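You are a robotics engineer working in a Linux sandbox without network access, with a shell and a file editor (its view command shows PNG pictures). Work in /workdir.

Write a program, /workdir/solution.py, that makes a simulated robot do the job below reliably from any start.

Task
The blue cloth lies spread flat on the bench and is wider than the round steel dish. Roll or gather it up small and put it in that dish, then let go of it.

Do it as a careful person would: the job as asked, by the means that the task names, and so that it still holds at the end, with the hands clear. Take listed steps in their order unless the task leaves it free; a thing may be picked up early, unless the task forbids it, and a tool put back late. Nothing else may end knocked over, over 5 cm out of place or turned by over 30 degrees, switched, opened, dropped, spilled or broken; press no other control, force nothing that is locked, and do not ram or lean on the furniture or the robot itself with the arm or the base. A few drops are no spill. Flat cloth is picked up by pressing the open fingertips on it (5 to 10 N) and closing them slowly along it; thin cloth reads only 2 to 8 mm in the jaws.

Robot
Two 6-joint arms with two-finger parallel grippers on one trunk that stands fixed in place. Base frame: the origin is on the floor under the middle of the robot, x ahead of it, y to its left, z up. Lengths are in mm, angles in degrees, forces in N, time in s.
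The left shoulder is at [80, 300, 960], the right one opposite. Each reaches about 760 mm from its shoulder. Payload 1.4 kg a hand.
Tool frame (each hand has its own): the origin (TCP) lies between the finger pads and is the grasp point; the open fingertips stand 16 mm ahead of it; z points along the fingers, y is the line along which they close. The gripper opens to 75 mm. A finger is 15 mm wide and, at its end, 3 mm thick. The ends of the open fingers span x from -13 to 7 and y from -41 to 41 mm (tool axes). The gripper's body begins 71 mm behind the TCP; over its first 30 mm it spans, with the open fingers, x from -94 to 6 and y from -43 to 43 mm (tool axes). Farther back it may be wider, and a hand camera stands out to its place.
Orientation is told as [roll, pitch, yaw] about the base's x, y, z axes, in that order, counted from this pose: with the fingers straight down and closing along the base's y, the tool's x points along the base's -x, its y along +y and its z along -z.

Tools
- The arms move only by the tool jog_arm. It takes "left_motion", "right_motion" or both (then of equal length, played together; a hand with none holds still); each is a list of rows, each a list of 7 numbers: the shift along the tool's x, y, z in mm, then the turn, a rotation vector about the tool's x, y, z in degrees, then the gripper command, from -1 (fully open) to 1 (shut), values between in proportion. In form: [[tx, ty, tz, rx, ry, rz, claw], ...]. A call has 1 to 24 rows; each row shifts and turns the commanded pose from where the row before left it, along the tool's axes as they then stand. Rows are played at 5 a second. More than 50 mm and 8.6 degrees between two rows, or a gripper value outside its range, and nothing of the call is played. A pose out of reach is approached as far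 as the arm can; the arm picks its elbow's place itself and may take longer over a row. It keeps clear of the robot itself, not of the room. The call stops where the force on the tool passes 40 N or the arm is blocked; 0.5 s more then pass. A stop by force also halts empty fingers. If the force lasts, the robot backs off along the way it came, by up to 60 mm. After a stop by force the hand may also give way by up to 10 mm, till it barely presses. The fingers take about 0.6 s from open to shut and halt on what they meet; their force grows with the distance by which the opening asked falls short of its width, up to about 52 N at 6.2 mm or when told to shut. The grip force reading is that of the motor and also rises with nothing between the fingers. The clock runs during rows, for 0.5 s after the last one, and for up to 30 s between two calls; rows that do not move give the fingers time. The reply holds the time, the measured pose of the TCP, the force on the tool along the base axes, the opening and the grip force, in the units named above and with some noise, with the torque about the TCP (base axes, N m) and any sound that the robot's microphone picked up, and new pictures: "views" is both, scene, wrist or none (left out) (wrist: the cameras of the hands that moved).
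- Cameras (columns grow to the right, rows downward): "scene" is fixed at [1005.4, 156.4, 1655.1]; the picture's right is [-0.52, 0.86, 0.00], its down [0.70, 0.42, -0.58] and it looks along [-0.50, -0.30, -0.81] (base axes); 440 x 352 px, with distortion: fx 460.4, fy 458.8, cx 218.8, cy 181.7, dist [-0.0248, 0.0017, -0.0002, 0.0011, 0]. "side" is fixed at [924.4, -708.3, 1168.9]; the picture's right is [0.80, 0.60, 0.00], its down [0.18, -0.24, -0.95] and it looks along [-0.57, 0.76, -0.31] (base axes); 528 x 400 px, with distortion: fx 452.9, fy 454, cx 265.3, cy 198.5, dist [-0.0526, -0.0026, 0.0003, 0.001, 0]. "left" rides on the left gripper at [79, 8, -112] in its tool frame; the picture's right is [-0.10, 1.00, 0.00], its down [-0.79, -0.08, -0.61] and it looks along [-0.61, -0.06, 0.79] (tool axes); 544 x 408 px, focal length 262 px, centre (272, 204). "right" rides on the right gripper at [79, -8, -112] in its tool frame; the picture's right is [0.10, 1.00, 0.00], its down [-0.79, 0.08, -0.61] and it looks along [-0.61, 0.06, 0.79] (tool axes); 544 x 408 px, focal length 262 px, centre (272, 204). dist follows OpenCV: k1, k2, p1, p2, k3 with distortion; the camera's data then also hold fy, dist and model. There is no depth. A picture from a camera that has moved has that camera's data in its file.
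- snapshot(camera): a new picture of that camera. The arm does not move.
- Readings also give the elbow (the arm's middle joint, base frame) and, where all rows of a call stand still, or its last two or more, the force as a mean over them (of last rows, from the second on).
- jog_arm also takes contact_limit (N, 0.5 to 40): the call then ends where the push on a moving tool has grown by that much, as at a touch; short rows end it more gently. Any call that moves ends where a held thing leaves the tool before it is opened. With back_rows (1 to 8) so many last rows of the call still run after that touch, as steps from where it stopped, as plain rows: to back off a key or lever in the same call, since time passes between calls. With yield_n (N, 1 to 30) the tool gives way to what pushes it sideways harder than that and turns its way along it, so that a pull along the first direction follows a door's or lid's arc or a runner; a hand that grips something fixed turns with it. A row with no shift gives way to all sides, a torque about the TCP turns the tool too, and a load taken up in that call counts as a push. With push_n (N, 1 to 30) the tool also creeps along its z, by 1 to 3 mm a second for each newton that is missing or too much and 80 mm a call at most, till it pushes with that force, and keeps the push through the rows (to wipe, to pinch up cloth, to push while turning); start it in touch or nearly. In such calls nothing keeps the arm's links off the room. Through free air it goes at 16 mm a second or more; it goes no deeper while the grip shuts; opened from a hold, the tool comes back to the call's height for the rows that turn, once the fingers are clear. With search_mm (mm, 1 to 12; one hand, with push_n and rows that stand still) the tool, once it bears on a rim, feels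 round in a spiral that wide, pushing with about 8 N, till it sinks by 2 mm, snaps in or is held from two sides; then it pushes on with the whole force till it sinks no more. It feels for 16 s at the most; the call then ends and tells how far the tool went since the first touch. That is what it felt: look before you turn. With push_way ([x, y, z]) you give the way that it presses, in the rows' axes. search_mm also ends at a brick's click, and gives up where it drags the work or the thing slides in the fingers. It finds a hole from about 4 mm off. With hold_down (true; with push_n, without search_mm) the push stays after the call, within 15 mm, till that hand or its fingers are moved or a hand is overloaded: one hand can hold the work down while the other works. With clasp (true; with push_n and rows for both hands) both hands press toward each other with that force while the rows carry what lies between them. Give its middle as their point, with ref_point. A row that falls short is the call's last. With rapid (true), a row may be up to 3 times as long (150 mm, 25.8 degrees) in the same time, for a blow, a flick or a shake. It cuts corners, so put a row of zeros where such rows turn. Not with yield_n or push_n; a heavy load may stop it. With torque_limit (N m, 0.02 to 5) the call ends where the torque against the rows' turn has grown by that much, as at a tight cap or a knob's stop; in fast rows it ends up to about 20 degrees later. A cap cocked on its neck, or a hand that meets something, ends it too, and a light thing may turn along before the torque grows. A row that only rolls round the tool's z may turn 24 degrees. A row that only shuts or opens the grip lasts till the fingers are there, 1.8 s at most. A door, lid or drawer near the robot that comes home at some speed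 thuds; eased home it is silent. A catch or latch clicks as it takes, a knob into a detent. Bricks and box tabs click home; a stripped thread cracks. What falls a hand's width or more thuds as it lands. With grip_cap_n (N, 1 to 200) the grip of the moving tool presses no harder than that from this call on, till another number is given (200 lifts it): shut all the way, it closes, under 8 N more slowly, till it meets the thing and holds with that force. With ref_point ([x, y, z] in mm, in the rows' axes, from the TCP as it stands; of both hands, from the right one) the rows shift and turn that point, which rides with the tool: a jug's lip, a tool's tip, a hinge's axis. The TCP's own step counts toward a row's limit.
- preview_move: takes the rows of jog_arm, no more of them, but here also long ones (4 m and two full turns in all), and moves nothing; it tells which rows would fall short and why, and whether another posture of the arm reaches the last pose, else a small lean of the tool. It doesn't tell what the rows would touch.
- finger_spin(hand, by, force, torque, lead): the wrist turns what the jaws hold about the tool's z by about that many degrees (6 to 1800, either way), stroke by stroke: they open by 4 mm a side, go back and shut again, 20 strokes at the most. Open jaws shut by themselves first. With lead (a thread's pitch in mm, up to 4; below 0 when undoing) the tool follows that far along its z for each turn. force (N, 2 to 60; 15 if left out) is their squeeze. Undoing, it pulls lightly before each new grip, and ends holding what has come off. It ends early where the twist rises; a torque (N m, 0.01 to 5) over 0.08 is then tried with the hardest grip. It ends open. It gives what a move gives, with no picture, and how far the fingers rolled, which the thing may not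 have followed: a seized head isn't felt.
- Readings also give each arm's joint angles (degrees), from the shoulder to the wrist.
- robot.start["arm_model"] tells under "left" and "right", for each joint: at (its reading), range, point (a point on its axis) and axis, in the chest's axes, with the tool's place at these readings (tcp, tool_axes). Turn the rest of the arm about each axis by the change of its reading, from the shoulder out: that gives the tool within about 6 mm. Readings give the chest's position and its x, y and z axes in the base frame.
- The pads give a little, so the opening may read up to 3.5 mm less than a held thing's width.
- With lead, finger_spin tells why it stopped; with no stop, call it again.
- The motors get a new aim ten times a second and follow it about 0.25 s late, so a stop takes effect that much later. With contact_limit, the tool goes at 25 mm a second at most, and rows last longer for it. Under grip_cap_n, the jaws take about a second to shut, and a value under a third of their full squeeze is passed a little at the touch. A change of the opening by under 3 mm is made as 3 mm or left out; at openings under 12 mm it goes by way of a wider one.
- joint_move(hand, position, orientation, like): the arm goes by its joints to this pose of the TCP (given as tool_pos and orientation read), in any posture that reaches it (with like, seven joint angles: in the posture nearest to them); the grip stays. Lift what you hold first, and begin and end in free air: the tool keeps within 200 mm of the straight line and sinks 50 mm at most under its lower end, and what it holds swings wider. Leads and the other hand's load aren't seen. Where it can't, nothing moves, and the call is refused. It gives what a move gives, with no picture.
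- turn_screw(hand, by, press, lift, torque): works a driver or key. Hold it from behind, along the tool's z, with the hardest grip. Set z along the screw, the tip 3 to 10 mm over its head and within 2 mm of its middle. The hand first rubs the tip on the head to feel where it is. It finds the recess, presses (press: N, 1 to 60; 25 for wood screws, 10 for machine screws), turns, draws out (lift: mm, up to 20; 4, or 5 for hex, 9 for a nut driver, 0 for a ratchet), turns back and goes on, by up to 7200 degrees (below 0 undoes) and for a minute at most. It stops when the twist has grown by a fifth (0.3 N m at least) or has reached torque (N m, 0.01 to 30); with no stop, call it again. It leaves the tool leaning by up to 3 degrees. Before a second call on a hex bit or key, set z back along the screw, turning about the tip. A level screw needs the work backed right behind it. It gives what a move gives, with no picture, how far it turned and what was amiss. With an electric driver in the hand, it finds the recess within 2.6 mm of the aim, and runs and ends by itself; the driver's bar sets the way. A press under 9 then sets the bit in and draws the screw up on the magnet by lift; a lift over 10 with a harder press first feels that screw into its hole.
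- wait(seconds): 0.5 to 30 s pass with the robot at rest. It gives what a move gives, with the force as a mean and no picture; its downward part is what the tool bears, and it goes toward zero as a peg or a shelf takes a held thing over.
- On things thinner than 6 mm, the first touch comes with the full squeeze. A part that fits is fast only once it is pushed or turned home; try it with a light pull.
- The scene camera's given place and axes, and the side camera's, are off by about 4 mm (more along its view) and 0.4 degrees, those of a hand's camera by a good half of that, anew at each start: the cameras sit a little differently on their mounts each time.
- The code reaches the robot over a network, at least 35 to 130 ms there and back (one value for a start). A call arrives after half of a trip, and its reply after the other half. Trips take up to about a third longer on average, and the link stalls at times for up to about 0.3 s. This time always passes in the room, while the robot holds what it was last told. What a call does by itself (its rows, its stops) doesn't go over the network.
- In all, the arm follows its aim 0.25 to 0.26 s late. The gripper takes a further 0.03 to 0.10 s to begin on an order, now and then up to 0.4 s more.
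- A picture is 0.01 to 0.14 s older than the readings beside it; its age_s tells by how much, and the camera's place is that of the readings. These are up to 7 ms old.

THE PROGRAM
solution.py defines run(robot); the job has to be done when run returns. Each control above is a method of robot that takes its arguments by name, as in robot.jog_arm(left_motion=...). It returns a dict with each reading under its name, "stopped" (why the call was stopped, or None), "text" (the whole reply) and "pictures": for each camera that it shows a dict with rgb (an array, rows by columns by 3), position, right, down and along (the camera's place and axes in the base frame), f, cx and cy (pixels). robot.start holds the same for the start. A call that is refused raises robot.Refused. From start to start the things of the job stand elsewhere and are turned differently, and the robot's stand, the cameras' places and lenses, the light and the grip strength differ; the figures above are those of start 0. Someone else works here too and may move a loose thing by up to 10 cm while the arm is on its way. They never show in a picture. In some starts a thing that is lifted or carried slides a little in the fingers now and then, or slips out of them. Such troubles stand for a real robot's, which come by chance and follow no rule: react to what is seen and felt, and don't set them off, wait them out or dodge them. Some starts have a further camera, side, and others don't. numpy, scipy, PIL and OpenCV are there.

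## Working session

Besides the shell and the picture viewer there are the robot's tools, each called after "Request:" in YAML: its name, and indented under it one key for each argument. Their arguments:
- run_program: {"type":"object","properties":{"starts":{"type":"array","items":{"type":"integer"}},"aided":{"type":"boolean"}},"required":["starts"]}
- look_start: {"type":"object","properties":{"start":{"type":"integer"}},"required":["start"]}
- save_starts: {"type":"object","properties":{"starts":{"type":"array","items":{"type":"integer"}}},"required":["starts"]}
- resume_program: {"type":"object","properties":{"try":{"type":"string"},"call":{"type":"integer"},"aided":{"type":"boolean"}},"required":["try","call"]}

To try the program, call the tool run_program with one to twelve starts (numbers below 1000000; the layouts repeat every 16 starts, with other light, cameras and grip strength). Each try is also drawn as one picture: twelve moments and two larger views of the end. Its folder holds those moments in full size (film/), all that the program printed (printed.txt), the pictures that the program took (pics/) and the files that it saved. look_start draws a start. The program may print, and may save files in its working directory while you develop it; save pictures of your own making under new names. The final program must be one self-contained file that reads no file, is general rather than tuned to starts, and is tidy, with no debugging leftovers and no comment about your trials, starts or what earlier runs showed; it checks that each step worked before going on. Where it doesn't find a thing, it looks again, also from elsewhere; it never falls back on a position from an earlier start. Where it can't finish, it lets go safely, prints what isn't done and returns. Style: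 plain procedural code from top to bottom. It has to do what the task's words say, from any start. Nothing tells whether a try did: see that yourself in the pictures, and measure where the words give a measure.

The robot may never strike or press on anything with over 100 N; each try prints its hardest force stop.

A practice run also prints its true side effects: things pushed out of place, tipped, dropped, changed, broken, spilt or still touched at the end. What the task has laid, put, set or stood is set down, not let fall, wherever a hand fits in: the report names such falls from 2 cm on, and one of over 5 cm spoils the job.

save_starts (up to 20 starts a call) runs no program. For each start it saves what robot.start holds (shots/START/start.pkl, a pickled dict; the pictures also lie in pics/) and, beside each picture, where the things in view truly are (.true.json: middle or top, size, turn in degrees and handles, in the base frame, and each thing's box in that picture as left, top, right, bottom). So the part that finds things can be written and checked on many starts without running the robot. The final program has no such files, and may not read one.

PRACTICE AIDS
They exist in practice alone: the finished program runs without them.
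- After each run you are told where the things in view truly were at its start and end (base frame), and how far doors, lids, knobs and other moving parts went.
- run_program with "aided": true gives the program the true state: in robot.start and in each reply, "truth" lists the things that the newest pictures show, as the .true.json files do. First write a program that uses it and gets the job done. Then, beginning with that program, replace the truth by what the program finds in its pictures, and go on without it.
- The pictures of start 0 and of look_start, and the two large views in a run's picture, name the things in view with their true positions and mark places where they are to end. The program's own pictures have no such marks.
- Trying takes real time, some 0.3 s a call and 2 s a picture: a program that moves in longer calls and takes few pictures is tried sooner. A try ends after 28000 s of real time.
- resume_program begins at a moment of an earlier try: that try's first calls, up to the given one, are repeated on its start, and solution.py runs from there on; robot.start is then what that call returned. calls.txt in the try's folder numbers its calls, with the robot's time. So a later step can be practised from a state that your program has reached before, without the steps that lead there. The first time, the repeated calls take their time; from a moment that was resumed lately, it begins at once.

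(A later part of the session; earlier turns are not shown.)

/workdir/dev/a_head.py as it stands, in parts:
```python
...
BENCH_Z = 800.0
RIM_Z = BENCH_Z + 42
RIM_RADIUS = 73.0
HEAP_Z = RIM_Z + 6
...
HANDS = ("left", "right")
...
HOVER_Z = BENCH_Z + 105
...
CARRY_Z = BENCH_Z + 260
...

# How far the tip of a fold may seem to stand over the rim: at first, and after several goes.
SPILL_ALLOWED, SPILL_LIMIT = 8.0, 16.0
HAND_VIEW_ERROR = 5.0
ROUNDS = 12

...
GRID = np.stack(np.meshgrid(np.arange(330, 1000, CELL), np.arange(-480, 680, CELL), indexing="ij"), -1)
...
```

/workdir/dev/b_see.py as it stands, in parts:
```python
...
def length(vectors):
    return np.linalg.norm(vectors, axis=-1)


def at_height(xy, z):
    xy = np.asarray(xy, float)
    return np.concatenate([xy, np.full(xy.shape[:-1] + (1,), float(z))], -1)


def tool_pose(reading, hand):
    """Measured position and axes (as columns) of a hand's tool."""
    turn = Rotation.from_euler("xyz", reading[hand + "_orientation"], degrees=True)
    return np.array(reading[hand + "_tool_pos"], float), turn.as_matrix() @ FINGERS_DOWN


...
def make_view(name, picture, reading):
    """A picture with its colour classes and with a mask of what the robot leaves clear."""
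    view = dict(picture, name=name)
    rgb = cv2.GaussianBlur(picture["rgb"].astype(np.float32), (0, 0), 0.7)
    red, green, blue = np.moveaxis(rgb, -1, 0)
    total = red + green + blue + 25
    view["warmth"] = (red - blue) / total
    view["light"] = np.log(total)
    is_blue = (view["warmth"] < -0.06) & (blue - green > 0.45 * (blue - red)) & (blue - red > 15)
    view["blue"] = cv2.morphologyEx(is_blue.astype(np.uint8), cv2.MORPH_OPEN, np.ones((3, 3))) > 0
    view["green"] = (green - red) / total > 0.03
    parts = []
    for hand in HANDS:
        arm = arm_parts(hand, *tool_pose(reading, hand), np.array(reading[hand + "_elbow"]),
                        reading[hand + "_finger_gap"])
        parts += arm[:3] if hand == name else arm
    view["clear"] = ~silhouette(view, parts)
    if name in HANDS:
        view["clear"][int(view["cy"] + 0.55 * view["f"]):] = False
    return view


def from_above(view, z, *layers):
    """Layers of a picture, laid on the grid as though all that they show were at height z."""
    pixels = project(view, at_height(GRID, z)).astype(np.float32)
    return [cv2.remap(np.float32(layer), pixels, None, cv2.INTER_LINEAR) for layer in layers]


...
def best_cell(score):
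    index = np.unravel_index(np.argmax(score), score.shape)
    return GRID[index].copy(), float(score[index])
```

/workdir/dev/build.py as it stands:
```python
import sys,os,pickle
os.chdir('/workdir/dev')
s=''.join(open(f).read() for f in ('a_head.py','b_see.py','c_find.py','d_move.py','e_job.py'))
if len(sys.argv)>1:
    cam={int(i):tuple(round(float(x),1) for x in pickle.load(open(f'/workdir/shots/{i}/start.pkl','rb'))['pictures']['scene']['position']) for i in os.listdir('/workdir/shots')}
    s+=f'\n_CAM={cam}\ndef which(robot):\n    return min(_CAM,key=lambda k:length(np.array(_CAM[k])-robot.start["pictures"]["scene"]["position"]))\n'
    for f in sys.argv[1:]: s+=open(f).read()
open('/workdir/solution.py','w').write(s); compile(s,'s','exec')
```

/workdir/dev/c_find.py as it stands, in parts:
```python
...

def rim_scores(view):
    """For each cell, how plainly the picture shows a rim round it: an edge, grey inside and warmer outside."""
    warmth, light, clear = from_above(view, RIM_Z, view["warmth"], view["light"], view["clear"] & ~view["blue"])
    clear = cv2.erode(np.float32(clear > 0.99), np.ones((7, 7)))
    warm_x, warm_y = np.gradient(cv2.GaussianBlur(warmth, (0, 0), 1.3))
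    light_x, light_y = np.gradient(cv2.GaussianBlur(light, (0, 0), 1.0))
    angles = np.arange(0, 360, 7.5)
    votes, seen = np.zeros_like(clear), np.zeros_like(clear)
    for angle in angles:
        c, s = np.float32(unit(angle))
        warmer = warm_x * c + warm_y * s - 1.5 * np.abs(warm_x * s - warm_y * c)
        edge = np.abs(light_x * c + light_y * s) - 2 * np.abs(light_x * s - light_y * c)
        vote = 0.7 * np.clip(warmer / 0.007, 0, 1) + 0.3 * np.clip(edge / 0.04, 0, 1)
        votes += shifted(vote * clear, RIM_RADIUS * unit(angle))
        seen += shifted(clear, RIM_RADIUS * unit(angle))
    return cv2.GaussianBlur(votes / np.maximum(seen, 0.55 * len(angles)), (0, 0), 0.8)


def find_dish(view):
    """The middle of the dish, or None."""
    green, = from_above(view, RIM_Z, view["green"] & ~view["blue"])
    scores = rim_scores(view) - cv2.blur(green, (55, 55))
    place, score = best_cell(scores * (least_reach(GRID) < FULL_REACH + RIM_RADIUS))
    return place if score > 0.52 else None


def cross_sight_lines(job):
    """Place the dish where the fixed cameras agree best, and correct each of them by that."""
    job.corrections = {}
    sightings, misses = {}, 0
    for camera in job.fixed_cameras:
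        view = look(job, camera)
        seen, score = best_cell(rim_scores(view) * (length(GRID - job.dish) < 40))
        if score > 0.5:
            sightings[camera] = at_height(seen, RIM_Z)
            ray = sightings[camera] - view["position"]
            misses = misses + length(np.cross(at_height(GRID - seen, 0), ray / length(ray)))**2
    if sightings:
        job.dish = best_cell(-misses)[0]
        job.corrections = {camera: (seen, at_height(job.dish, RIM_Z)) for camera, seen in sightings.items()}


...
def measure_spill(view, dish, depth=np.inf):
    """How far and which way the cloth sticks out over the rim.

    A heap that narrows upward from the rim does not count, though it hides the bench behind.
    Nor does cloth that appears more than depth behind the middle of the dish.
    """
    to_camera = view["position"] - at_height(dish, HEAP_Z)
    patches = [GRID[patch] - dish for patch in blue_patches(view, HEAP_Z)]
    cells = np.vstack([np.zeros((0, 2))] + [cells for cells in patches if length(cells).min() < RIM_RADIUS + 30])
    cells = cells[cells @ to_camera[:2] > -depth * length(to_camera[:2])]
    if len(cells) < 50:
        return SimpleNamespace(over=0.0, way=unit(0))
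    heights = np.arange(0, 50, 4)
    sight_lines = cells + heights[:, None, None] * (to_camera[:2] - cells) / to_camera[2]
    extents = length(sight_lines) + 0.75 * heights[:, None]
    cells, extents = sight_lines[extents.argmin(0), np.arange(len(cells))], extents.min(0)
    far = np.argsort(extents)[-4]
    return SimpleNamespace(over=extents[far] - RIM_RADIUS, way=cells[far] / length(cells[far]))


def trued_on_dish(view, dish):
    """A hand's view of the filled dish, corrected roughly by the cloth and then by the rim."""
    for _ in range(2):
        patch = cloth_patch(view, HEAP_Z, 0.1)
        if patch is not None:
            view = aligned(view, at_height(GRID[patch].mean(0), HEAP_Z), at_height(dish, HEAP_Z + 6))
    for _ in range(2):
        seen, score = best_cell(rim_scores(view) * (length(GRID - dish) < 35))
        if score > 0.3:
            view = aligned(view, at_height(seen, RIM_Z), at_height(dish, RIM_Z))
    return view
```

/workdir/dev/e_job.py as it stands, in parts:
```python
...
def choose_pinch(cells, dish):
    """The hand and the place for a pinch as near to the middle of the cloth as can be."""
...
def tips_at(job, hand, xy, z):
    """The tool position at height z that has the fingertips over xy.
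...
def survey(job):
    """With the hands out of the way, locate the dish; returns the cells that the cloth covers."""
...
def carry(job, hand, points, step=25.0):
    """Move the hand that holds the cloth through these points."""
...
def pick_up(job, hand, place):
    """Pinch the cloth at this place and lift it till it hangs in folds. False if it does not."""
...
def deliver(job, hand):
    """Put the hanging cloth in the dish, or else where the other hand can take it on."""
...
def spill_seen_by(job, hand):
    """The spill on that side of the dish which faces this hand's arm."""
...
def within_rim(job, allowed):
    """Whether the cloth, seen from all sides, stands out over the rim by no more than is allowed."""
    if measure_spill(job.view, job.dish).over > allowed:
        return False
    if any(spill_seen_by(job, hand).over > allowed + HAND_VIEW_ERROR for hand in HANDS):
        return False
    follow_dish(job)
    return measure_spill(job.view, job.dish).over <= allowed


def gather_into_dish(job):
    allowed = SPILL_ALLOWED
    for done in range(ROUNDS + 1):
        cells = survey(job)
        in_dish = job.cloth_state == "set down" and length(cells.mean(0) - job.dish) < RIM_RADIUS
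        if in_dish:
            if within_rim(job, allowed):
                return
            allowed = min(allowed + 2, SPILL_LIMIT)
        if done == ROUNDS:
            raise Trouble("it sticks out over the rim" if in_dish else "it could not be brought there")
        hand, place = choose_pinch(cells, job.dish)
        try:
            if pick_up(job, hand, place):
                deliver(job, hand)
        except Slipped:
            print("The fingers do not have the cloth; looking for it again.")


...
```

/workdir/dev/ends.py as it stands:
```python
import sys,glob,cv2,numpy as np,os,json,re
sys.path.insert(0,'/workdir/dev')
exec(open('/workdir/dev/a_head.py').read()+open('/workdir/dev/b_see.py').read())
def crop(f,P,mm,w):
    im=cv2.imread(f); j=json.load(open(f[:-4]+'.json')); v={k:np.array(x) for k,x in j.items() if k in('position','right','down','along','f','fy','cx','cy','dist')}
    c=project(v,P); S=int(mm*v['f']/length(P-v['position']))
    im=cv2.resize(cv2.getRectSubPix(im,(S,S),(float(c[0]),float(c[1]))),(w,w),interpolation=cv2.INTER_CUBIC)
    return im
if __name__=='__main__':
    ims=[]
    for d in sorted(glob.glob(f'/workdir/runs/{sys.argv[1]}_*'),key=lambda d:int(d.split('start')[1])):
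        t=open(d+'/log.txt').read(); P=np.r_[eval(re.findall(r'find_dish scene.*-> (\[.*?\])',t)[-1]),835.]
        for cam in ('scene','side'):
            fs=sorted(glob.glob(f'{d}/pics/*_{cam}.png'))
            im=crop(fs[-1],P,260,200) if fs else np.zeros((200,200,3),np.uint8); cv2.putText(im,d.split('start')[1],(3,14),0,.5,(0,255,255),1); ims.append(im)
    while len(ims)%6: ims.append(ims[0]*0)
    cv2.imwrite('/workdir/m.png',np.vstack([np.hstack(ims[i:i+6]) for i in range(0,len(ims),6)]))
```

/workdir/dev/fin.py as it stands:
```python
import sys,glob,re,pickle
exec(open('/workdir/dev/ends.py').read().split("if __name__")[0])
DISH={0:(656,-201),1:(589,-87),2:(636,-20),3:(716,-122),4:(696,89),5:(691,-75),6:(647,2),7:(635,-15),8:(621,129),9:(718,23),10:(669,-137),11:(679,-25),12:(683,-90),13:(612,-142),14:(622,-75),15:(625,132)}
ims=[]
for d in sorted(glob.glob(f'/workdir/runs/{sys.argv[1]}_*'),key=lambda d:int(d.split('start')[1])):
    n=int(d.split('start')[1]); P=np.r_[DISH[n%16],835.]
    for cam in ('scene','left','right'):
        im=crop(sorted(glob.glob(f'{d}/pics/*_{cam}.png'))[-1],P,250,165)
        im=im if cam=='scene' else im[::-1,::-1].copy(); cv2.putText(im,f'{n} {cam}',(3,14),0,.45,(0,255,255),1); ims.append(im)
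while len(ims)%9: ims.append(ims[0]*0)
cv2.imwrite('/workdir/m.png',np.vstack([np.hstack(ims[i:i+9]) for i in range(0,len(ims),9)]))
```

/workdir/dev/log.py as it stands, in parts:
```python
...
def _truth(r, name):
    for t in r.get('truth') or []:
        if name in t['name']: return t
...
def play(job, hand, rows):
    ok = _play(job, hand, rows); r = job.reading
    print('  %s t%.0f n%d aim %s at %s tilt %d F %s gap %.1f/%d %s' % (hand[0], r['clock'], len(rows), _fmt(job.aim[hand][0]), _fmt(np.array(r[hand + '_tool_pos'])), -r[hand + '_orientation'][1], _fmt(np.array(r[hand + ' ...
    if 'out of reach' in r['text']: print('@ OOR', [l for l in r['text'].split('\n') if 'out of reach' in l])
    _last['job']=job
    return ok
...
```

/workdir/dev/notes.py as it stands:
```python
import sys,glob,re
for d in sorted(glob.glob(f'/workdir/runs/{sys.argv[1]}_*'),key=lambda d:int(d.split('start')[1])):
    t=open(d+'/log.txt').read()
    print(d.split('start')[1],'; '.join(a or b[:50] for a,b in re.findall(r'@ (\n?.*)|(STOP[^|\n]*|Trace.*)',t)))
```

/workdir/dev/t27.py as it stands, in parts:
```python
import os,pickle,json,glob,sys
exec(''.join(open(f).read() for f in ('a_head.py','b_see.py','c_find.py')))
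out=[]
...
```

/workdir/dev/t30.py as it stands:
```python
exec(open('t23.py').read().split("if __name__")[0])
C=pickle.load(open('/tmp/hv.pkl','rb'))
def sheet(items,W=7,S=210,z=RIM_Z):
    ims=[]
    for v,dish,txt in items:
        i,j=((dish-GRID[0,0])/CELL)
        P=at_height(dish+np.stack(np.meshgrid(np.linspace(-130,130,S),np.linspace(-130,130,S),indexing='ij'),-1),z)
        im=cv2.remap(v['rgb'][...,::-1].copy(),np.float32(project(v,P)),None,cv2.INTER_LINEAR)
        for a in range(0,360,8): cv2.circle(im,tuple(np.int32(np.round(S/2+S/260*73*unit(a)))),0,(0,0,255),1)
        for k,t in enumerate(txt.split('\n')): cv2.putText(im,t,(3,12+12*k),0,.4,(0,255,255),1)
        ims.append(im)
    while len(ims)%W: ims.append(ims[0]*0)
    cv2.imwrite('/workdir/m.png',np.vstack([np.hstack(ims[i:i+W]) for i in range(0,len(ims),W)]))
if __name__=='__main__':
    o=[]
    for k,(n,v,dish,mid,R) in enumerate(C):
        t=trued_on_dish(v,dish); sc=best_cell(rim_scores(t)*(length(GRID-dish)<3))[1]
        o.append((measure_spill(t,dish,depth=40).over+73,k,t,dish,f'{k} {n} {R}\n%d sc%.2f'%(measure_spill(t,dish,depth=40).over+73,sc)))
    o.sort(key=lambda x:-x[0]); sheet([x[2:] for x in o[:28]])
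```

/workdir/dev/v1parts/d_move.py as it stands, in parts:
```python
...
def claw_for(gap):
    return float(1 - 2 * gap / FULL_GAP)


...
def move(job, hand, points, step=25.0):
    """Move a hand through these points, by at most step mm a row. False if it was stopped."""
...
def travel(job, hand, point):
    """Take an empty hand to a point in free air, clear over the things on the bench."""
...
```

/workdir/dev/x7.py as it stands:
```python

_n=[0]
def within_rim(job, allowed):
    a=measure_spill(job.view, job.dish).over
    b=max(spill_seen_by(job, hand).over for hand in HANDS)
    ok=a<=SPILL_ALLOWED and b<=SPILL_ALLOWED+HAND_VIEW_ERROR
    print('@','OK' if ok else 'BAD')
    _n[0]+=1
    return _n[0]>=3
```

View /workdir/m.png

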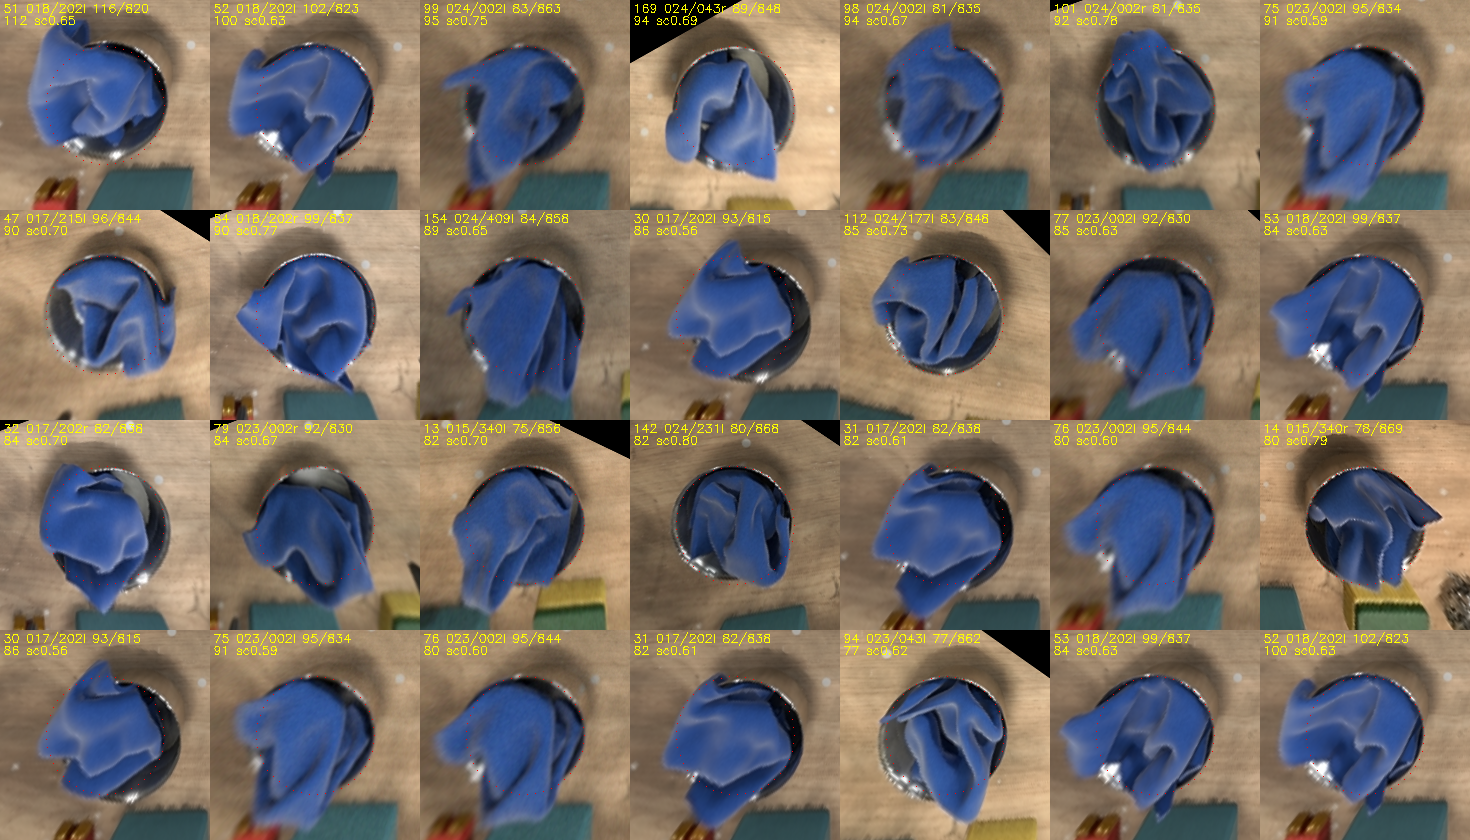

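```bash
cd /workdir/dev; cat > ed.py <<'E'
def sub(f,a,b):
    s=open(f).read(); assert s.count(a)==1,(f,a,s.count(a)); open(f,'w').write(s.replace(a,b))
def rep(a,b): sub([f for f in ('a_head.py','b_see.py','c_find.py','d_move.py','e_job.py') if a in open(f).read()][0],a,b)
E
python3 - <<'E'
from ed import *
rep('''def rim_scores(view):
    """For each cell, how plainly the picture shows a rim round it: an edge, grey inside and warmer outside."""
    warmth, light, clear = from_above(view, RIM_Z, view["warmth"], view["light"], view["clear"] & ~view["blue"])
''','''def rim_scores(view, pixels):
    """For each cell, how plainly these pixels show a rim round it: an edge, with warmer colour outside."""
    warmth, light, clear = from_above(view, RIM_Z, view["warmth"], view["light"], pixels)
''')
rep('''    scores = rim_scores(view) - cv2.blur''','''    scores = rim_scores(view, view["bare"]) - cv2.blur''')
rep('''best_cell(rim_scores(view) * (length(GRID - job.dish) < 40))''','''best_cell(rim_scores(view, view["bare"]) * (length(GRID - job.dish) < 40))''')
rep('''view["light"], view["clear"] & ~view["blue"])''','''view["light"], view["bare"])''')
rep('''        view["clear"][int(view["cy"] + 0.55 * view["f"]):] = False
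''','''        view["clear"][int(view["cy"] + 0.55 * view["f"]):] = False
    view["bare"] = view["clear"] & ~view["blue"]
''')
rep('''    """A picture with its colour classes and with a mask of what the robot leaves clear."""''',
'''    """A picture with its colour classes, and masks of what is clear of the robot and bare of cloth too."""''')
rep('''        seen, score = best_cell(rim_scores(view) * (length(GRID - dish) < 35))
''','''        seen, score = best_cell(rim_scores(view, view["clear"]) * (length(GRID - dish) < 45))
''')
rep('''at_height(dish, HEAP_Z + 6))''','''at_height(dish, HEAP_Z))''')
rep('''    heights = np.arange(0, 50, 4)
''','''    heights = np.arange(RIM_Z - HEAP_Z, 50, 3)
''')
rep('''0.75 * heights[:, None]
''','''0.75 * np.maximum(heights, 0)[:, None]
''')
rep('''HAND_VIEW_ERROR = 5.0
''','')
rep(''' > allowed + HAND_VIEW_ERROR for''',''' > allowed for''')
E
cat > t34.py <<'E'
exec(open('t30.py').read().split("if __name__=='__main__':")[0])
S={}
for k,(n,v,dish,mid,R) in enumerate(C):
    v['warmth']=np.float32(v['warmth']); v['light']=np.float32(v['light'])
    S.setdefault((n[:-1],R),[]).append(int(round(measure_spill(trued_on_dish(v,dish),dish,depth=40).over+73)))
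print('; '.join('%s %s %s'%(x,k[1],k[0]) for k,x in sorted(S.items(),key=lambda kx:-max(kx[1]))[:60]))
E
python3 -W ignore t34.py
```

```text
[115] 116/820 018/202; [98] 102/823 018/202; [97, 94] 99/837 018/202; [97, 73] 83/863 024/002; [95, 95] 81/835 024/002; [77, 95] 89/848 024/043; [93] 93/815 017/202; [91, 83] 96/844 017/215; [91, 73] 84/858 024/409; [90] 95/834 023/002; [85, 89] 82/838 017/202; [88, 86] 92/830 023/002; [85] 95/844 023/002; [84, 76] 75/856 015/340; [81, 83] 83/848 024/177; [83, 73] 80/868 024/231; [73, 82] 78/869 015/340; [72, 82] 81/850 017/200; [82, 73] 77/862 023/043; [70, 80] 76/850 015/349; [80] 72/865 023/043; [71, 79] 80/850 015/341; [78, 74] 63/835 023/008; [72, 77] 68/865 023/007; [77, 75] 70/846 023/409; [77, 72] 72/854 023/023; [77, 74] 66/839 024/041; [73, 76] 72/856 015/211; [74, 76] 78/859 017/201; [76, 70] 70/847 023/002; [72, 75] 68/842 018/228; [72, 75] 72/851 018/232; [75, 72] 81/854 024/222; [71, 75] 74/853 024/405; [75, 74] 73/862 024/409; [71, 74] 76/851 015/208; [74, 73] 69/851 015/336; [70, 74] 70/844 015/339; [67, 74] 70/856 017/207; [73, 74] 68/839 017/214; [73, 74] 70/846 018/223; [74, 73] 77/850 023/405; [74, 72] 77/857 024/008; [69, 74] 73/852 024/405; [74, 73] 69/845 024/409; [72, 74] 67/840 024/043; [73, 71] 72/854 015/337; [72, 73] 71/849 015/351; [73, 73] 67/838 017/204; [73, 71] 68/840 017/205; [72, 73] 68/844 017/212; [73, 72] 84/857 018/216; [71, 73] 68/850 018/231; [73, 71] 74/858 023/039; [73, 73] 71/846 024/008; [73, 66] 66/837 024/177; [73, 73] 70/852 024/201; [72, 73] 72/853 024/216; [70, 73] 74/851 024/405; [72, 73] 70/846 024/041
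```

```bash
cd /workdir/dev; python3 - <<'E'
from ed import *
rep('''# How far the tip of a fold may seem to stand over the rim: at first, and after several goes.
SPILL_ALLOWED, SPILL_LIMIT = 8.0, 16.0
ROUNDS = 12
''','''# How far the tip of a fold may seem to stand over the rim, and how much more with each new go.
SPILL_ALLOWED, SPILL_EASING = 6.0, 1.0
ROUNDS = 12
''')
rep('''allowed = min(allowed + 2, SPILL_LIMIT)''','''allowed += SPILL_EASING''')
sub('x7.py','+HAND_VIEW_ERROR','')
E
python3 build.py x7.py log.py; python3 -W ignore mock.py 1002; grep -E "cross|find_dish|Trace|Error" /tmp/mk/log.txt | head
```

```text
* cloth_on_fingers dish=[672, -144] right -> False
* find_dish scene -> [666, -154]
* cross_sight_lines dish=[672, -144] -> None
```

Request:
run_program:
  starts: [1002,500,501,502,503,504,505,506,507,508,509,510]
  aided: true

```text
start 1002: the program ran to its end; ended at 289 s after 151 calls; force stops 0; side effects: none; picture: runs/025_start1002/film.png
truly, at the start (base frame, mm): microfibre cloth middle [660.0, 251.0, 803.0], its own corners [[543.0, 376.0, 803.0], [533.0, 142.0, 804.0], [770.0, 131.0, 803.0], [779.0, 364.0, 803.0]], 100% lying open; steel parts dish middle [669.0, -137.0, 821.0], turned 59.0 degrees
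truly, at the end (base frame, mm): microfibre cloth middle [672.0, -138.0, 835.0], its own corners [[652.0, -199.0, 834.0], [598.0, -221.0, 837.0], [670.0, -164.0, 839.0], [676.0, -157.0, 817.0]], 25% lying open; steel parts dish middle [669.0, -137.0, 821.0], turned 59.0 degrees
truly, parts that move: tester switch slides from 0 (shut) to 22 (open) mm: 0 at the start, 0 to 0 on the way, 0 at the end; right bench drawer slides from 0 (shut) to 605 (open) mm: 0 at the start, 0 to 0 on the way, 0 at the end
The cloth lies gathered in the dish.

start 500: the program ran to its end; ended at 249 s after 133 calls; force stops 0; side effects: none; picture: runs/025_start500/film.png
truly, at the start (base frame, mm): microfibre cloth middle [660.0, 313.0, 803.0], its own corners [[532.0, 427.0, 803.0], [543.0, 193.0, 804.0], [780.0, 203.0, 803.0], [768.0, 437.0, 803.0]], 100% lying open; steel parts dish middle [696.0, 89.0, 821.0], turned 98.0 degrees
truly, at the end (base frame, mm): microfibre cloth middle [695.0, 84.0, 835.0], its own corners [[667.0, 36.0, 822.0], [678.0, 40.0, 819.0], [681.0, 30.0, 829.0], [651.0, 138.0, 840.0]], 25% lying open; steel parts dish middle [696.0, 89.0, 821.0], turned 98.0 degrees
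truly, parts that move: tester switch slides from 0 (shut) to 22 (open) mm: 0 at the start, 0 to 0 on the way, 0 at the end; right bench drawer slides from 0 (shut) to 605 (open) mm: 0 at the start, 0 to 0 on the way, 0 at the end
The cloth lies gathered in the dish.

start 501: the program ran to its end; ended at 291 s after 158 calls; force stops 0; side effects: none; picture: runs/025_start501/film.png
truly, at the start (base frame, mm): microfibre cloth middle [674.0, 231.0, 803.0], its own corners [[560.0, 358.0, 803.0], [545.0, 125.0, 804.0], [781.0, 108.0, 803.0], [796.0, 342.0, 803.0]], 100% lying open; steel parts dish middle [691.0, -75.0, 821.0], turned 8.0 degrees
truly, at the end (base frame, mm): microfibre cloth middle [689.0, -73.0, 834.0], its own corners [[685.0, -146.0, 845.0], [669.0, -155.0, 863.0], [750.0, -93.0, 824.0], [724.0, -127.0, 839.0]], 25% lying open; steel parts dish middle [691.0, -75.0, 821.0], turned 8.0 degrees
truly, parts that move: right bench drawer slides from 0 (shut) to 605 (open) mm: 0 at the start, 0 to 0 on the way, 0 at the end; tester switch slides from 0 (shut) to 22 (open) mm: 0 at the start, 0 to 0 on the way, 0 at the end
The cloth lies gathered in the dish.

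start 502: the program ran to its end; ended at 249 s after 133 calls; force stops 0; side effects: none; picture: runs/025_start502/film.png
truly, at the start (base frame, mm): microfibre cloth middle [648.0, 243.0, 803.0], its own corners [[526.0, 363.0, 803.0], [526.0, 129.0, 804.0], [762.0, 128.0, 803.0], [762.0, 362.0, 803.0]], 100% lying open; steel parts dish middle [647.0, 2.0, 821.0], turned 46.0 degrees
truly, at the end (base frame, mm): microfibre cloth middle [655.0, 2.0, 835.0], its own corners [[604.0, -41.0, 819.0], [631.0, -60.0, 836.0], [658.0, -16.0, 817.0], [647.0, -18.0, 824.0]], 23% lying open; steel parts dish middle [647.0, 2.0, 821.0], turned 46.0 degrees
truly, parts that move: tester switch slides from 0 (shut) to 22 (open) mm: 0 at the start, 0 to 0 on the way, 0 at the end; right bench drawer slides from 0 (shut) to 605 (open) mm: 0 at the start, 0 to 0 on the way, 0 at the end
The cloth lies gathered in the dish.

start 503: the program ran to its end; ended at 246 s after 133 calls; force stops 0; side effects: none; picture: runs/025_start503/film.png
truly, at the start (base frame, mm): microfibre cloth middle [604.0, 340.0, 803.0], its own corners [[471.0, 448.0, 803.0], [494.0, 215.0, 804.0], [729.0, 237.0, 803.0], [706.0, 469.0, 803.0]], 100% lying open; steel parts dish middle [635.0, -15.0, 821.0], turned 19.0 degrees
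truly, at the end (base frame, mm): microfibre cloth middle [631.0, -15.0, 835.0], its own corners [[633.0, -35.0, 816.0], [662.0, -72.0, 831.0], [661.0, -62.0, 843.0], [660.0, -22.0, 816.0]], 24% lying open; steel parts dish middle [635.0, -15.0, 821.0], turned 19.0 degrees
truly, parts that move: tester switch slides from 0 (shut) to 22 (open) mm: 0 at the start, 0 to 0 on the way, 0 at the end; right bench drawer slides from 0 (shut) to 605 (open) mm: 0 at the start, 0 to 0 on the way, 0 at the end
The cloth lies gathered in the dish.

start 504: the program ran to its end; ended at 246 s after 133 calls; force stops 0; side effects: none; picture: runs/025_start504/film.png
truly, at the start (base frame, mm): microfibre cloth middle [603.0, 346.0, 803.0], its own corners [[471.0, 455.0, 803.0], [492.0, 222.0, 804.0], [728.0, 242.0, 803.0], [707.0, 475.0, 803.0]], 100% lying open; steel parts dish middle [621.0, 129.0, 821.0], turned -148.0 degrees
truly, at the end (base frame, mm): microfibre cloth middle [622.0, 122.0, 836.0], its own corners [[593.0, 103.0, 817.0], [611.0, 69.0, 819.0], [598.0, 99.0, 817.0], [642.0, 129.0, 817.0]], 23% lying open; steel parts dish middle [621.0, 129.0, 821.0], turned -148.0 degrees
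truly, parts that move: tester switch slides from 0 (shut) to 22 (open) mm: 0 at the start, 0 to 0 on the way, 0 at the end; right bench drawer slides from 0 (shut) to 605 (open) mm: 0 at the start, 0 to 0 on the way, 0 at the end
The cloth lies gathered in the dish.

start 505: the program ran to its end; ended at 263 s after 135 calls; force stops 0; side effects: none; picture: runs/025_start505/film.png
truly, at the start (base frame, mm): microfibre cloth middle [674.0, 349.0, 803.0], its own corners [[544.0, 461.0, 803.0], [560.0, 228.0, 804.0], [796.0, 242.0, 803.0], [781.0, 475.0, 803.0]], 100% lying open; steel parts dish middle [718.0, 23.0, 821.0], turned -138.0 degrees
truly, at the end (base frame, mm): microfibre cloth middle [729.0, 15.0, 836.0], its own corners [[654.0, 18.0, 833.0], [723.0, -37.0, 817.0], [689.0, 14.0, 817.0], [689.0, 29.0, 821.0]], 21% lying open; steel parts dish middle [718.0, 23.0, 821.0], turned -138.0 degrees
truly, parts that move: right bench drawer slides from 0 (shut) to 605 (open) mm: 0 at the start, 0 to 0 on the way, 0 at the end; tester switch slides from 0 (shut) to 22 (open) mm: 0 at the start, 0 to 0 on the way, 0 at the end
The cloth lies gathered in the dish.

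start 506: the program ran to its end; ended at 279 s after 156 calls; force stops 0; side effects: none; picture: runs/025_start506/film.png
truly, at the start (base frame, mm): microfibre cloth middle [660.0, 251.0, 803.0], its own corners [[543.0, 376.0, 803.0], [533.0, 142.0, 804.0], [770.0, 131.0, 803.0], [779.0, 364.0, 803.0]], 100% lying open; steel parts dish middle [669.0, -137.0, 821.0], turned 59.0 degrees
truly, at the end (base frame, mm): microfibre cloth middle [675.0, -133.0, 838.0], its own corners [[708.0, -131.0, 831.0], [590.0, -115.0, 861.0], [695.0, -190.0, 817.0], [610.0, -161.0, 831.0]], 23% lying open; steel parts dish middle [669.0, -137.0, 821.0], turned 59.0 degrees
truly, parts that move: tester switch slides from 0 (shut) to 22 (open) mm: 0 at the start, 0 to 0 on the way, 0 at the end; right bench drawer slides from 0 (shut) to 605 (open) mm: 0 at the start, 0 to 0 on the way, 0 at the end
The cloth lies gathered in the dish.

start 507: the program ran to its end; ended at 259 s after 138 calls; force stops 0; side effects: none; picture: runs/025_start507/film.png
truly, at the start (base frame, mm): microfibre cloth middle [704.0, 217.0, 803.0], its own corners [[588.0, 343.0, 803.0], [576.0, 110.0, 804.0], [812.0, 95.0, 803.0], [824.0, 329.0, 803.0]], 100% lying open; steel parts dish middle [679.0, -25.0, 821.0], turned -164.0 degrees
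truly, at the end (base frame, mm): microfibre cloth middle [675.0, -21.0, 835.0], its own corners [[674.0, -89.0, 832.0], [666.0, -82.0, 832.0], [703.0, -82.0, 826.0], [685.0, -35.0, 824.0]], 23% lying open; steel parts dish middle [679.0, -25.0, 821.0], turned -164.0 degrees
truly, parts that move: right bench drawer slides from 0 (shut) to 605 (open) mm: 0 at the start, 0 to 0 on the way, 0 at the end; tester switch slides from 0 (shut) to 22 (open) mm: 0 at the start, 0 to 0 on the way, 0 at the end
The cloth lies gathered in the dish.

start 508: the program ran to its end; ended at 281 s after 151 calls; force stops 0; side effects: none; picture: runs/025_start508/film.png
truly, at the start (base frame, mm): microfibre cloth middle [696.0, 229.0, 803.0], its own corners [[580.0, 355.0, 803.0], [569.0, 121.0, 804.0], [805.0, 108.0, 803.0], [816.0, 342.0, 803.0]], 100% lying open; steel parts dish middle [683.0, -90.0, 821.0], turned 6.0 degrees
truly, at the end (base frame, mm): microfibre cloth middle [682.0, -90.0, 835.0], its own corners [[677.0, -119.0, 822.0], [697.0, -129.0, 816.0], [711.0, -91.0, 817.0], [690.0, -78.0, 817.0]], 23% lying open; steel parts dish middle [683.0, -90.0, 821.0], turned 6.0 degrees
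truly, parts that move: tester switch slides from 0 (shut) to 22 (open) mm: 0 at the start, 0 to 0 on the way, 0 at the end; right bench drawer slides from 0 (shut) to 605 (open) mm: 0 at the start, 0 to 0 on the way, 0 at the end
The cloth lies gathered in the dish.

start 509: the program ran to its end; ended at 272 s after 151 calls; force stops 0; side effects: none; picture: runs/025_start509/film.png
truly, at the start (base frame, mm): microfibre cloth middle [597.0, 261.0, 803.0], its own corners [[468.0, 373.0, 803.0], [483.0, 140.0, 804.0], [719.0, 153.0, 803.0], [704.0, 386.0, 803.0]], 100% lying open; steel parts dish middle [612.0, -142.0, 821.0], turned -74.0 degrees
truly, at the end (base frame, mm): microfibre cloth middle [611.0, -144.0, 835.0], its own corners [[657.0, -128.0, 817.0], [640.0, -186.0, 816.0], [666.0, -179.0, 837.0], [670.0, -145.0, 817.0]], 23% lying open; steel parts dish middle [612.0, -142.0, 821.0], turned -74.0 degrees
truly, parts that move: tester switch slides from 0 (shut) to 22 (open) mm: 0 at the start, 0 to 0 on the way, 0 at the end; right bench drawer slides from 0 (shut) to 605 (open) mm: 0 at the start, 0 to 0 on the way, 0 at the end
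The cloth lies gathered in the dish.

start 510: the program ran to its end; ended at 264 s after 136 calls; force stops 0; side effects: none; picture: runs/025_start510/film.png
truly, at the start (base frame, mm): microfibre cloth middle [704.0, 223.0, 803.0], its own corners [[591.0, 352.0, 803.0], [574.0, 119.0, 804.0], [810.0, 99.0, 803.0], [827.0, 333.0, 803.0]], 100% lying open; steel parts dish middle [622.0, -75.0, 821.0], turned 24.0 degrees
truly, at the end (base frame, mm): microfibre cloth middle [635.0, -73.0, 836.0], its own corners [[585.0, -122.0, 817.0], [595.0, -136.0, 838.0], [638.0, -133.0, 819.0], [583.0, -89.0, 817.0]], 22% lying open; steel parts dish middle [622.0, -75.0, 821.0], turned 24.0 degrees
truly, parts that move: right bench drawer slides from 0 (shut) to 605 (open) mm: 0 at the start, 0 to 0 on the way, 0 at the end; tester switch slides from 0 (shut) to 22 (open) mm: 0 at the start, 0 to 0 on the way, 0 at the end
The cloth lies gathered in the dish.
```

```bash
cd /workdir/dev; cat > n.sh <<'E'
python3 notes.py $1 | sed -E 's/(h[0-9]+) R[0-9\/]+ t[0-9]+ c[-0-9,]+ d[0-9]+;/\1/g; s/OOR \[[^]]*\]; /OOR; /g; s/ d0//g'
E
sh n.sh 025; python3 fin.py 025
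```

```text
500 GO l6; h72 F70 R73/54 t77 c6,-1; Lw74; Rw77; OK; GO l10; h68 F69 R69/45 t73 c1,-2; Lw72; Rw72; OK; GO l11; h66 F67 R70/52 t69 c-1,-5; Lw71; Rw72; OK
501 GO l7; GO r8; h76 F73 R77/53 t64 c0,-3; Lw76; Rw73; OK; GO r10; h97 h80 h92 F87 R93/61 t72 c10,6; Lw92; Rw70; BAD; GO r13; h81 h78 F86 R82/63 t72 c-2,2; Lw92; Rw73; BAD
502 GO l8; h69 F72 R69/51 t64 c-2,-3; Lw72; Rw72; OK; GO l14; h71 F74 R66/38 t69 c1,-1; Lw75; Rw76; OK; GO l16; h77 F87 R77/62 t75 c8,0; Lw73; Rw73; BAD
503 GO l4; h71 F71 R68/50 t71 c4,3; Lw71; Rw72; OK; GO r8; h71 F70 R71/49 t84 c-2,-4; Lw71; Rw70; OK; GO r13; h70 F69 R65/33 t73 c-4,0; Lw71; Rw71; OK
504 GO l8; h69 F70 R70/52 t63 c-2,-4; Lw70; Rw72; OK; GO l12; h70 F70 R67/40 t63 c2,0; Lw72; Rw73; OK; GO l9; h69 F69 R71/49 t68 c1,-7; Lw72; Rw72; OK
505 GO l8; h69 OOR; F73 R74/49 t65 c7,3; Lw74; Rw74; OK; GO l12; h68 F76 R75/49 t80 c3,-12; Lw71; Rw73; OK; GO l11; h67 OOR; F75 R73/55 t82 c11,-8; Lw72; Rw74; OK
506 GO l8; GO r10; h103 h96 h88 F82 R82/64 t68 c9,0; Lw89; Rw77; BAD; GO r8; h62 F84 R81/59 t70 c1,5; Lw70; Rw69; BAD; GO r9; h66 F85 R83/54 t75 c6,4; Lw70; Rw75; BAD
507 GO l4; h93 h92 h81 F77 R80/54 t64 c-9,-2; Lw70; Rw79; BAD; GO r13; h68 F69 R70/48 t70 c-5,1; Lw72; Rw70; OK; GO r16; h68 F70 R69/48 t70 c-4,4; Lw72; Rw72; OK
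508 GO l4; GO r8; h72 F72 R71/53 t82 c-2,-3; Lw74; Rw71; OK; GO r11; h69 F72 R69/45 t84 c0,-6; Lw70; Rw71; OK; GO r10; h70 F71 R66/42 t74 c-1,0; Lw73; Rw68; OK
509 GO l7; GO r7; h75 F74 R83/54 t70 c3,-10; Lw81; Rw71; BAD; GO r9; h70 F72 R70/43 t65 c-2,-3; Lw74; Rw71; OK; GO r12; h68 F70 R68/45 t66 c-1,-2; Lw73; Rw71; OK
510 GO l8; h77 OOR; F75 R70/45 t71 c-1,-2; Lw70; Rw70; OK; GO r9; h77 F90 R90/42 t68 c-3,1; Lw84; Rw82; BAD; GO r10; h89 h73 F73 R69/58 t71 c13,2; Lw73; Rw71; OK
1002 GO l7; GO r8; h72 F79 R105/13 t68 c-1,-11; Lw109; Rw115; BAD; GO r12; h70 F80 R109/31 t62 c1,-1; Lw111; Rw112; BAD; GO r12; h71 F79 R109/37 t60 c3,-1; Lw114; Rw108; BAD
```

View /workdir/m.png

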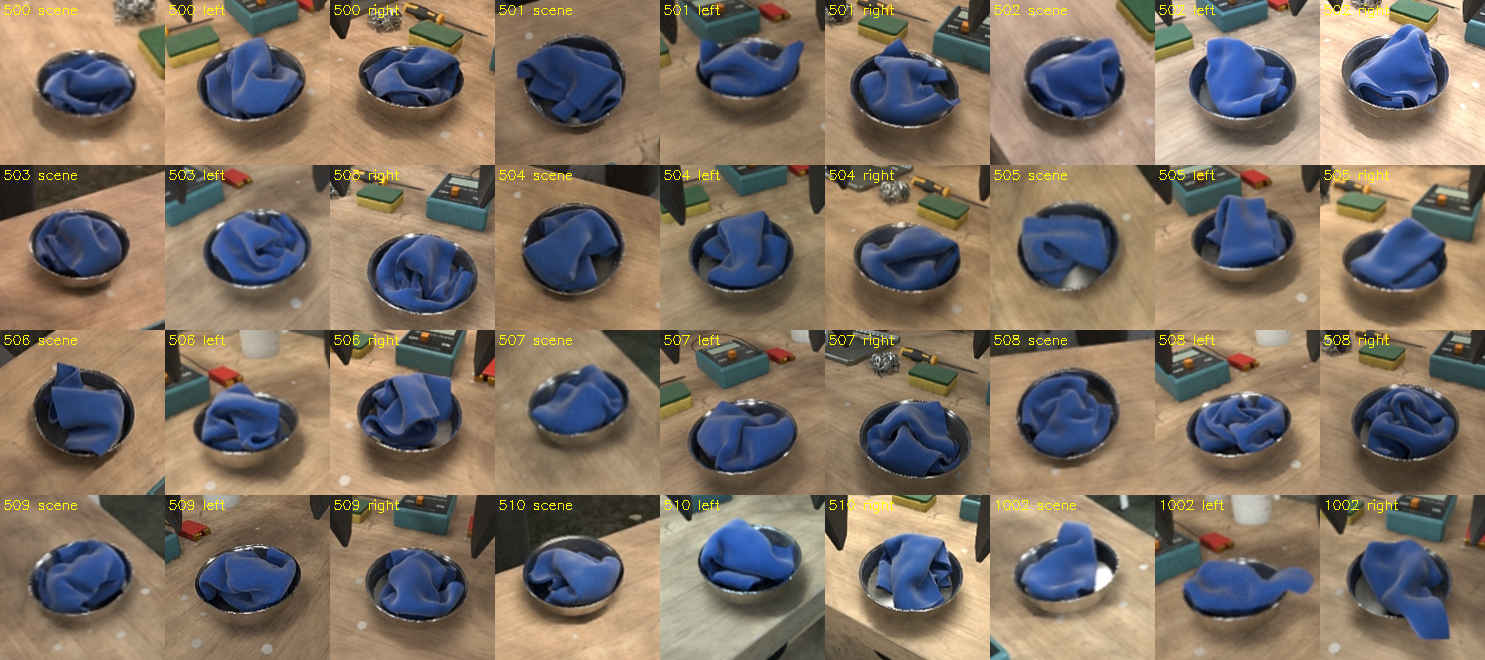

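```bash
cd /workdir; for s in 1002 506; do echo == $s; grep -E "gap [0-9.]+/[1-9][0-9]|choose_pinch|@ F" runs/025_start$s/log.txt | sed -E 's/ tilt.*gap/ gap/; s/ dish \[.*//; s/ open [0-9.]+ r .* own/ own/; s/aim \[[^]]*\] //; s/c \[[^]]*\] rel/rel/' | cut -c1-170; done; ls runs/025_start1002/pics | grep png | tr '\n' ' '
```

```text
== 1002
* choose_pinch cells([660, 244],55204) [672, -144] -> (left,[660, 244])
  l t19 n9 at [668, 242, 814] gap 7.3/29  | rel [14, 382] top 835 own 147/803 143/804 145/803 145/803
  l t22 n12 at [645, 245, 1046] gap 7.0/28  | rel [-15, 386] top 1058 own 63/915 37/913 38/915 53/918
  l t25 n10 at [601, 22, 1059] gap 6.8/26  | rel [-59, 154] top 1072 own 60/926 36/926 33/926 51/932
  l t27 n7 at [604, 20, 910] gap 6.8/27  | rel [-61, 159] top 916 own 70/803 49/803 37/806 57/803
  l t29 n3 at [604, 19, 859] gap 6.8/26  | rel [-57, 157] top 867 own 74/804 52/802 34/803 53/803
* choose_pinch cells([619, 18],16656) [672, -144] -> (right,[620, 18])
  r t51 n9 at [614, 14, 838] gap 8.4/56  | rel [-52, 152] top 868 own 74/804 58/803 39/804 52/803
  r t54 n10 at [613, 12, 1045] gap 8.4/56  | rel [-49, 150] top 1077 own 63/935 74/938 22/975 81/976
  r t56 n7 at [660, -141, 1061] gap 8.4/56  | rel [-4, -4] top 1094 own 68/953 77/956 26/992 66/991
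  r t76 n85 at [714, -133, 908] gap 8.1/55  | rel [48, -3] top 939 own 49/817 87/823 36/833 62/839
  r t88 n53 at [663, -144, 857] gap 8.1/55  | rel [0, -20] top 883 own 88/849 101/803 53/835 23/817
  r t90 n3 at [665, -146, 849] gap 8.1/55  | rel [0, -19] top 877 own 85/850 101/805 52/836 23/817
@ F79 R105/13 t68 c-1,-11 d0
* choose_pinch cells([671, -157],16864) [672, -144] -> (right,[670, -156])
  r t134 n9 at [666, -157, 845] gap 12.2/53  | rel [4, -14] top 866 own 68/841 94/808 27/821 8/817
  r t137 n10 at [659, -159, 1049] gap 11.9/52  | rel [0, -15] top 1065 own 72/1002 106/991 27/1024 41/971
  r t138 n1 at [659, -151, 1053] gap 11.9/51  | rel [1, -7] top 1070 own 64/1005 99/994 19/1028 38/976
  r t158 n85 at [714, -136, 910] gap 11.6/50  | rel [54, 8] top 923 own 65/860 70/848 52/885 61/842
  r t171 n53 at [662, -147, 860] gap 11.6/50  | rel [-2, -4] top 871 own 57/817 100/818 15/835 24/817
  r t172 n3 at [665, -146, 851] gap 11.6/50  | rel [1, -3] top 863 own 57/817 99/818 14/827 23/816
@ F80 R109/31 t62 c1,-1 d0
* choose_pinch cells([669, -149],15596) [672, -144] -> (right,[670, -150])
  r t216 n9 at [667, -151, 848] gap 11.6/56  | rel [7, -5] top 864 own 59/820 101/823 15/834 24/819
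  r t219 n10 at [659, -153, 1044] gap 11.6/56  | rel [8, -12] top 1063 own 57/1000 98/995 18/1031 60/988
  r t220 n1 at [661, -150, 1057] gap 11.6/56  | rel [10, -9] top 1078 own 54/1013 95/1008 15/1045 59/1001
  r t240 n85 at [713, -135, 907] gap 10.8/52  | rel [62, 6] top 927 own 59/863 78/859 53/895 102/846
  r t253 n53 at [662, -147, 858] gap 10.8/52  | rel [3, -4] top 871 own 57/826 104/833 12/843 31/818
  r t254 n3 at [664, -146, 852] gap 10.8/52  | rel [5, -4] top 867 own 57/825 105/833 11/839 31/817
@ F79 R109/37 t60 c3,-1 d0
== 506
* choose_pinch cells([658, 254],55204) [670, -136] -> (left,[658, 254])
  l t17 n9 at [664, 252, 814] gap 7.9/29  | rel [9, 385] top 835 own 146/803 142/804 147/803 144/803
  l t20 n12 at [644, 256, 1047] gap 7.7/30  | rel [-15, 390] top 1059 own 58/919 49/915 99/937 72/931
  l t23 n10 at [598, 31, 1063] gap 7.7/29  | rel [-64, 162] top 1076 own 61/934 41/926 84/945 60/946
  l t25 n7 at [598, 30, 912] gap 7.7/28  | rel [-64, 159] top 916 own 67/803 60/803 94/803 85/802
  l t27 n3 at [598, 30, 858] gap 7.7/29  | rel [-59, 156] top 861 own 74/803 67/803 93/803 87/803
* choose_pinch cells([615, 24],16456) [670, -136] -> (right,[616, 24])
  r t43 n9 at [610, 18, 840] gap 9.6/56  | rel [-57, 154] top 855 own 70/804 69/803 93/803 81/803
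  r t45 n10 at [608, 17, 1044] gap 9.6/56  | rel [-51, 155] top 1053 own 43/942 40/947 53/928 56/963
  r t47 n7 at [656, -132, 1061] gap 9.4/55  | rel [-4, 8] top 1071 own 46/960 47/966 45/947 56/980
  r t67 n85 at [712, -124, 907] gap 9.1/54  | rel [44, 5] top 913 own 50/829 64/834 51/818 58/834
  r t79 n53 at [661, -137, 862] gap 9.1/54  | rel [-4, -19] top 872 own 12/817 104/836 16/816 13/817
  r t82 n9 at [664, -104, 862] gap 9.1/54  | rel [-6, 10] top 871 own 38/816 89/849 16/816 32/817
  r t84 n7 at [683, -110, 864] gap 9.1/54  | rel [9, 8] top 876 own 39/816 84/852 28/816 39/817
  r t86 n7 at [690, -117, 865] gap 9.1/55  | rel [13, 2] top 877 own 36/816 87/852 31/816 40/817
  r t87 n2 at [691, -117, 852] gap 9.1/54  | rel [13, 3] top 873 own 35/815 86/853 31/816 39/816
@ F82 R82/64 t68 c9,0 d0
* choose_pinch cells([671, -144],14304) [670, -136] -> (right,[670, -144])
  r t132 n9 at [664, -147, 840] gap 8.4/47  | rel [12, -2] top 872 own 28/816 84/865 33/817 40/817
  r t134 n10 at [659, -149, 1046] gap 8.2/46  | rel [15, -9] top 1066 own 24/1016 66/954 57/1000 61/962
  r t135 n1 at [658, -143, 1049] gap 8.2/47  | rel [13, -4] top 1068 own 25/1018 64/957 51/1002 54/965
  r t155 n85 at [711, -126, 908] gap 7.9/45  | rel [54, 11] top 925 own 74/868 36/823 92/865 18/817
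  r t167 n53 at [662, -139, 859] gap 7.9/44  | rel [0, 3] top 874 own 21/825 71/845 54/819 56/817
  r t168 n3 at [663, -138, 854] gap 7.9/45  | rel [1, 3] top 870 own 21/825 71/845 53/819 56/817
@ F84 R81/59 t70 c1,5 d0
* choose_pinch cells([672, -139],12064) [670, -136] -> (right,[672, -138])
  r t209 n9 at [669, -140, 850] gap 8.9/57  | rel [6, -1] top 879 own 38/833 79/855 55/817 58/817
  r t212 n10 at [661, -142, 1050] gap 8.6/57  | rel [10, 1] top 1078 own 32/1040 55/955 39/997 53/906
  r t213 n1 at [658, -142, 1048] gap 8.6/56  | rel [7, 1] top 1076 own 29/1037 59/953 38/996 49/904
  r t232 n85 at [711, -127, 912] gap 8.6/56  | rel [53, 16] top 940 own 84/900 14/823 67/857 13/817
  r t245 n53 at [662, -138, 864] gap 8.6/57  | rel [0, 4] top 892 own 34/843 82/858 44/822 62/828
  r t246 n3 at [664, -139, 855] gap 8.6/56  | rel [1, 4] top 884 own 36/837 82/858 44/821 62/828
@ F85 R83/54 t75 c6,4 d0
000_left.png 000_right.png 000_scene.png 000_side.png 003_scene.png 004_scene.png 005_side.png 006_scene.png 007_scene.png 009_scene.png 014_left.png 017_scene.png 019_scene.png 025_left.png 028_scene.png 029_scene.png 031_scene.png 036_right.png 038_scene.png 046_scene.png 052_scene.png 058_right.png 060_scene.png 065_scene.png 071_right.png 073_scene.png 074_scene.png 076_left.png 080_right.png 084_scene.png 089_right.png 091_scene.png 098_scene.png 103_scene.png 108_right.png 111_scene.png 115_scene.png 120_right.png 123_scene.png 124_scene.png 126_left.png 129_right.png 133_scene.png 137_right.png 139_scene.png 145_scene.png 150_scene.png 155_right.png 157_scene.png 161_scene.png 166_right.png 168_scene.png 169_scene.png 171_left.png 174_right.png 
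```

```bash
cd /workdir/dev; cat > x8.py <<'E'

_ST={'C':(25,55,32),'E':(0,40,46),'T':(38,36,42),'N':(0,25,30)}
def pick2(job, hand, place, gap, z):
    press = tips_at(job, hand, place, BENCH_Z+z)
    job.claw[hand] = claw_for(gap)
    travel(job, hand, at_height(press[:2], HOVER_Z))
    job.cloth_state = "crumpled"
    move(job, hand, [press], 12)
    claws = np.linspace(claw_for(gap), claw_for(min(22,gap/3)), 6)[1:]
    play(job, hand, [[1.5 * (-1)**index, 0, 0, 0, 0, 0, claw] for index, claw in enumerate(claws)] + [[0, 0, 0, 0, 0, 0, 1]])
    job.claw[hand] = 1.0
    carry(job, hand, [at_height(press[:2], BENCH_Z + 50), at_height(press[:2], CARRY_Z)])
    t=_truth(job.reading,'cloth'); p=tool_pose(job.reading,hand)[0]
    print('@ hang',','.join('%d'%x for x in sorted(length(np.array(t['own_corners'])-p))))
    return True
def gather_into_dish(job):
    rng=np.random.default_rng(int(job.reading['pictures']['scene']['position'][0]*10))
    goes=0
    for done in range(14):
        cells = survey(job)
        in_dish = job.cloth_state != "spread" and length(cells.mean(0) - job.dish) < RIM_RADIUS
        hand, place = choose_pinch(cells, job.dish)
        try:
            if in_dish:
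                s=max([measure_spill(job.view, job.dish)]+[spill_seen_by(job, h) for h in HANDS],key=lambda s:s.over)
                print('@','OK' if s.over<=SPILL_ALLOWED else 'BAD', int(s.over))
                goes+=1
                if goes>9: return
                k=rng.choice(list(_ST)); off,gap,z=_ST[k]; print('@ S',k)
                if pick2(job,hand,job.dish+off*s.way,gap,z): deliver(job,hand)
            elif pick_up(job, hand, place):
                deliver(job, hand)
        except Slipped:
            print("@ SLIP")
E
python3 build.py x8.py log.py; python3 -W ignore mock.py 1002; grep -E "Trace|Error" /tmp/mk/log.txt | head
```

```text
The cloth lies gathered in the dish.
```

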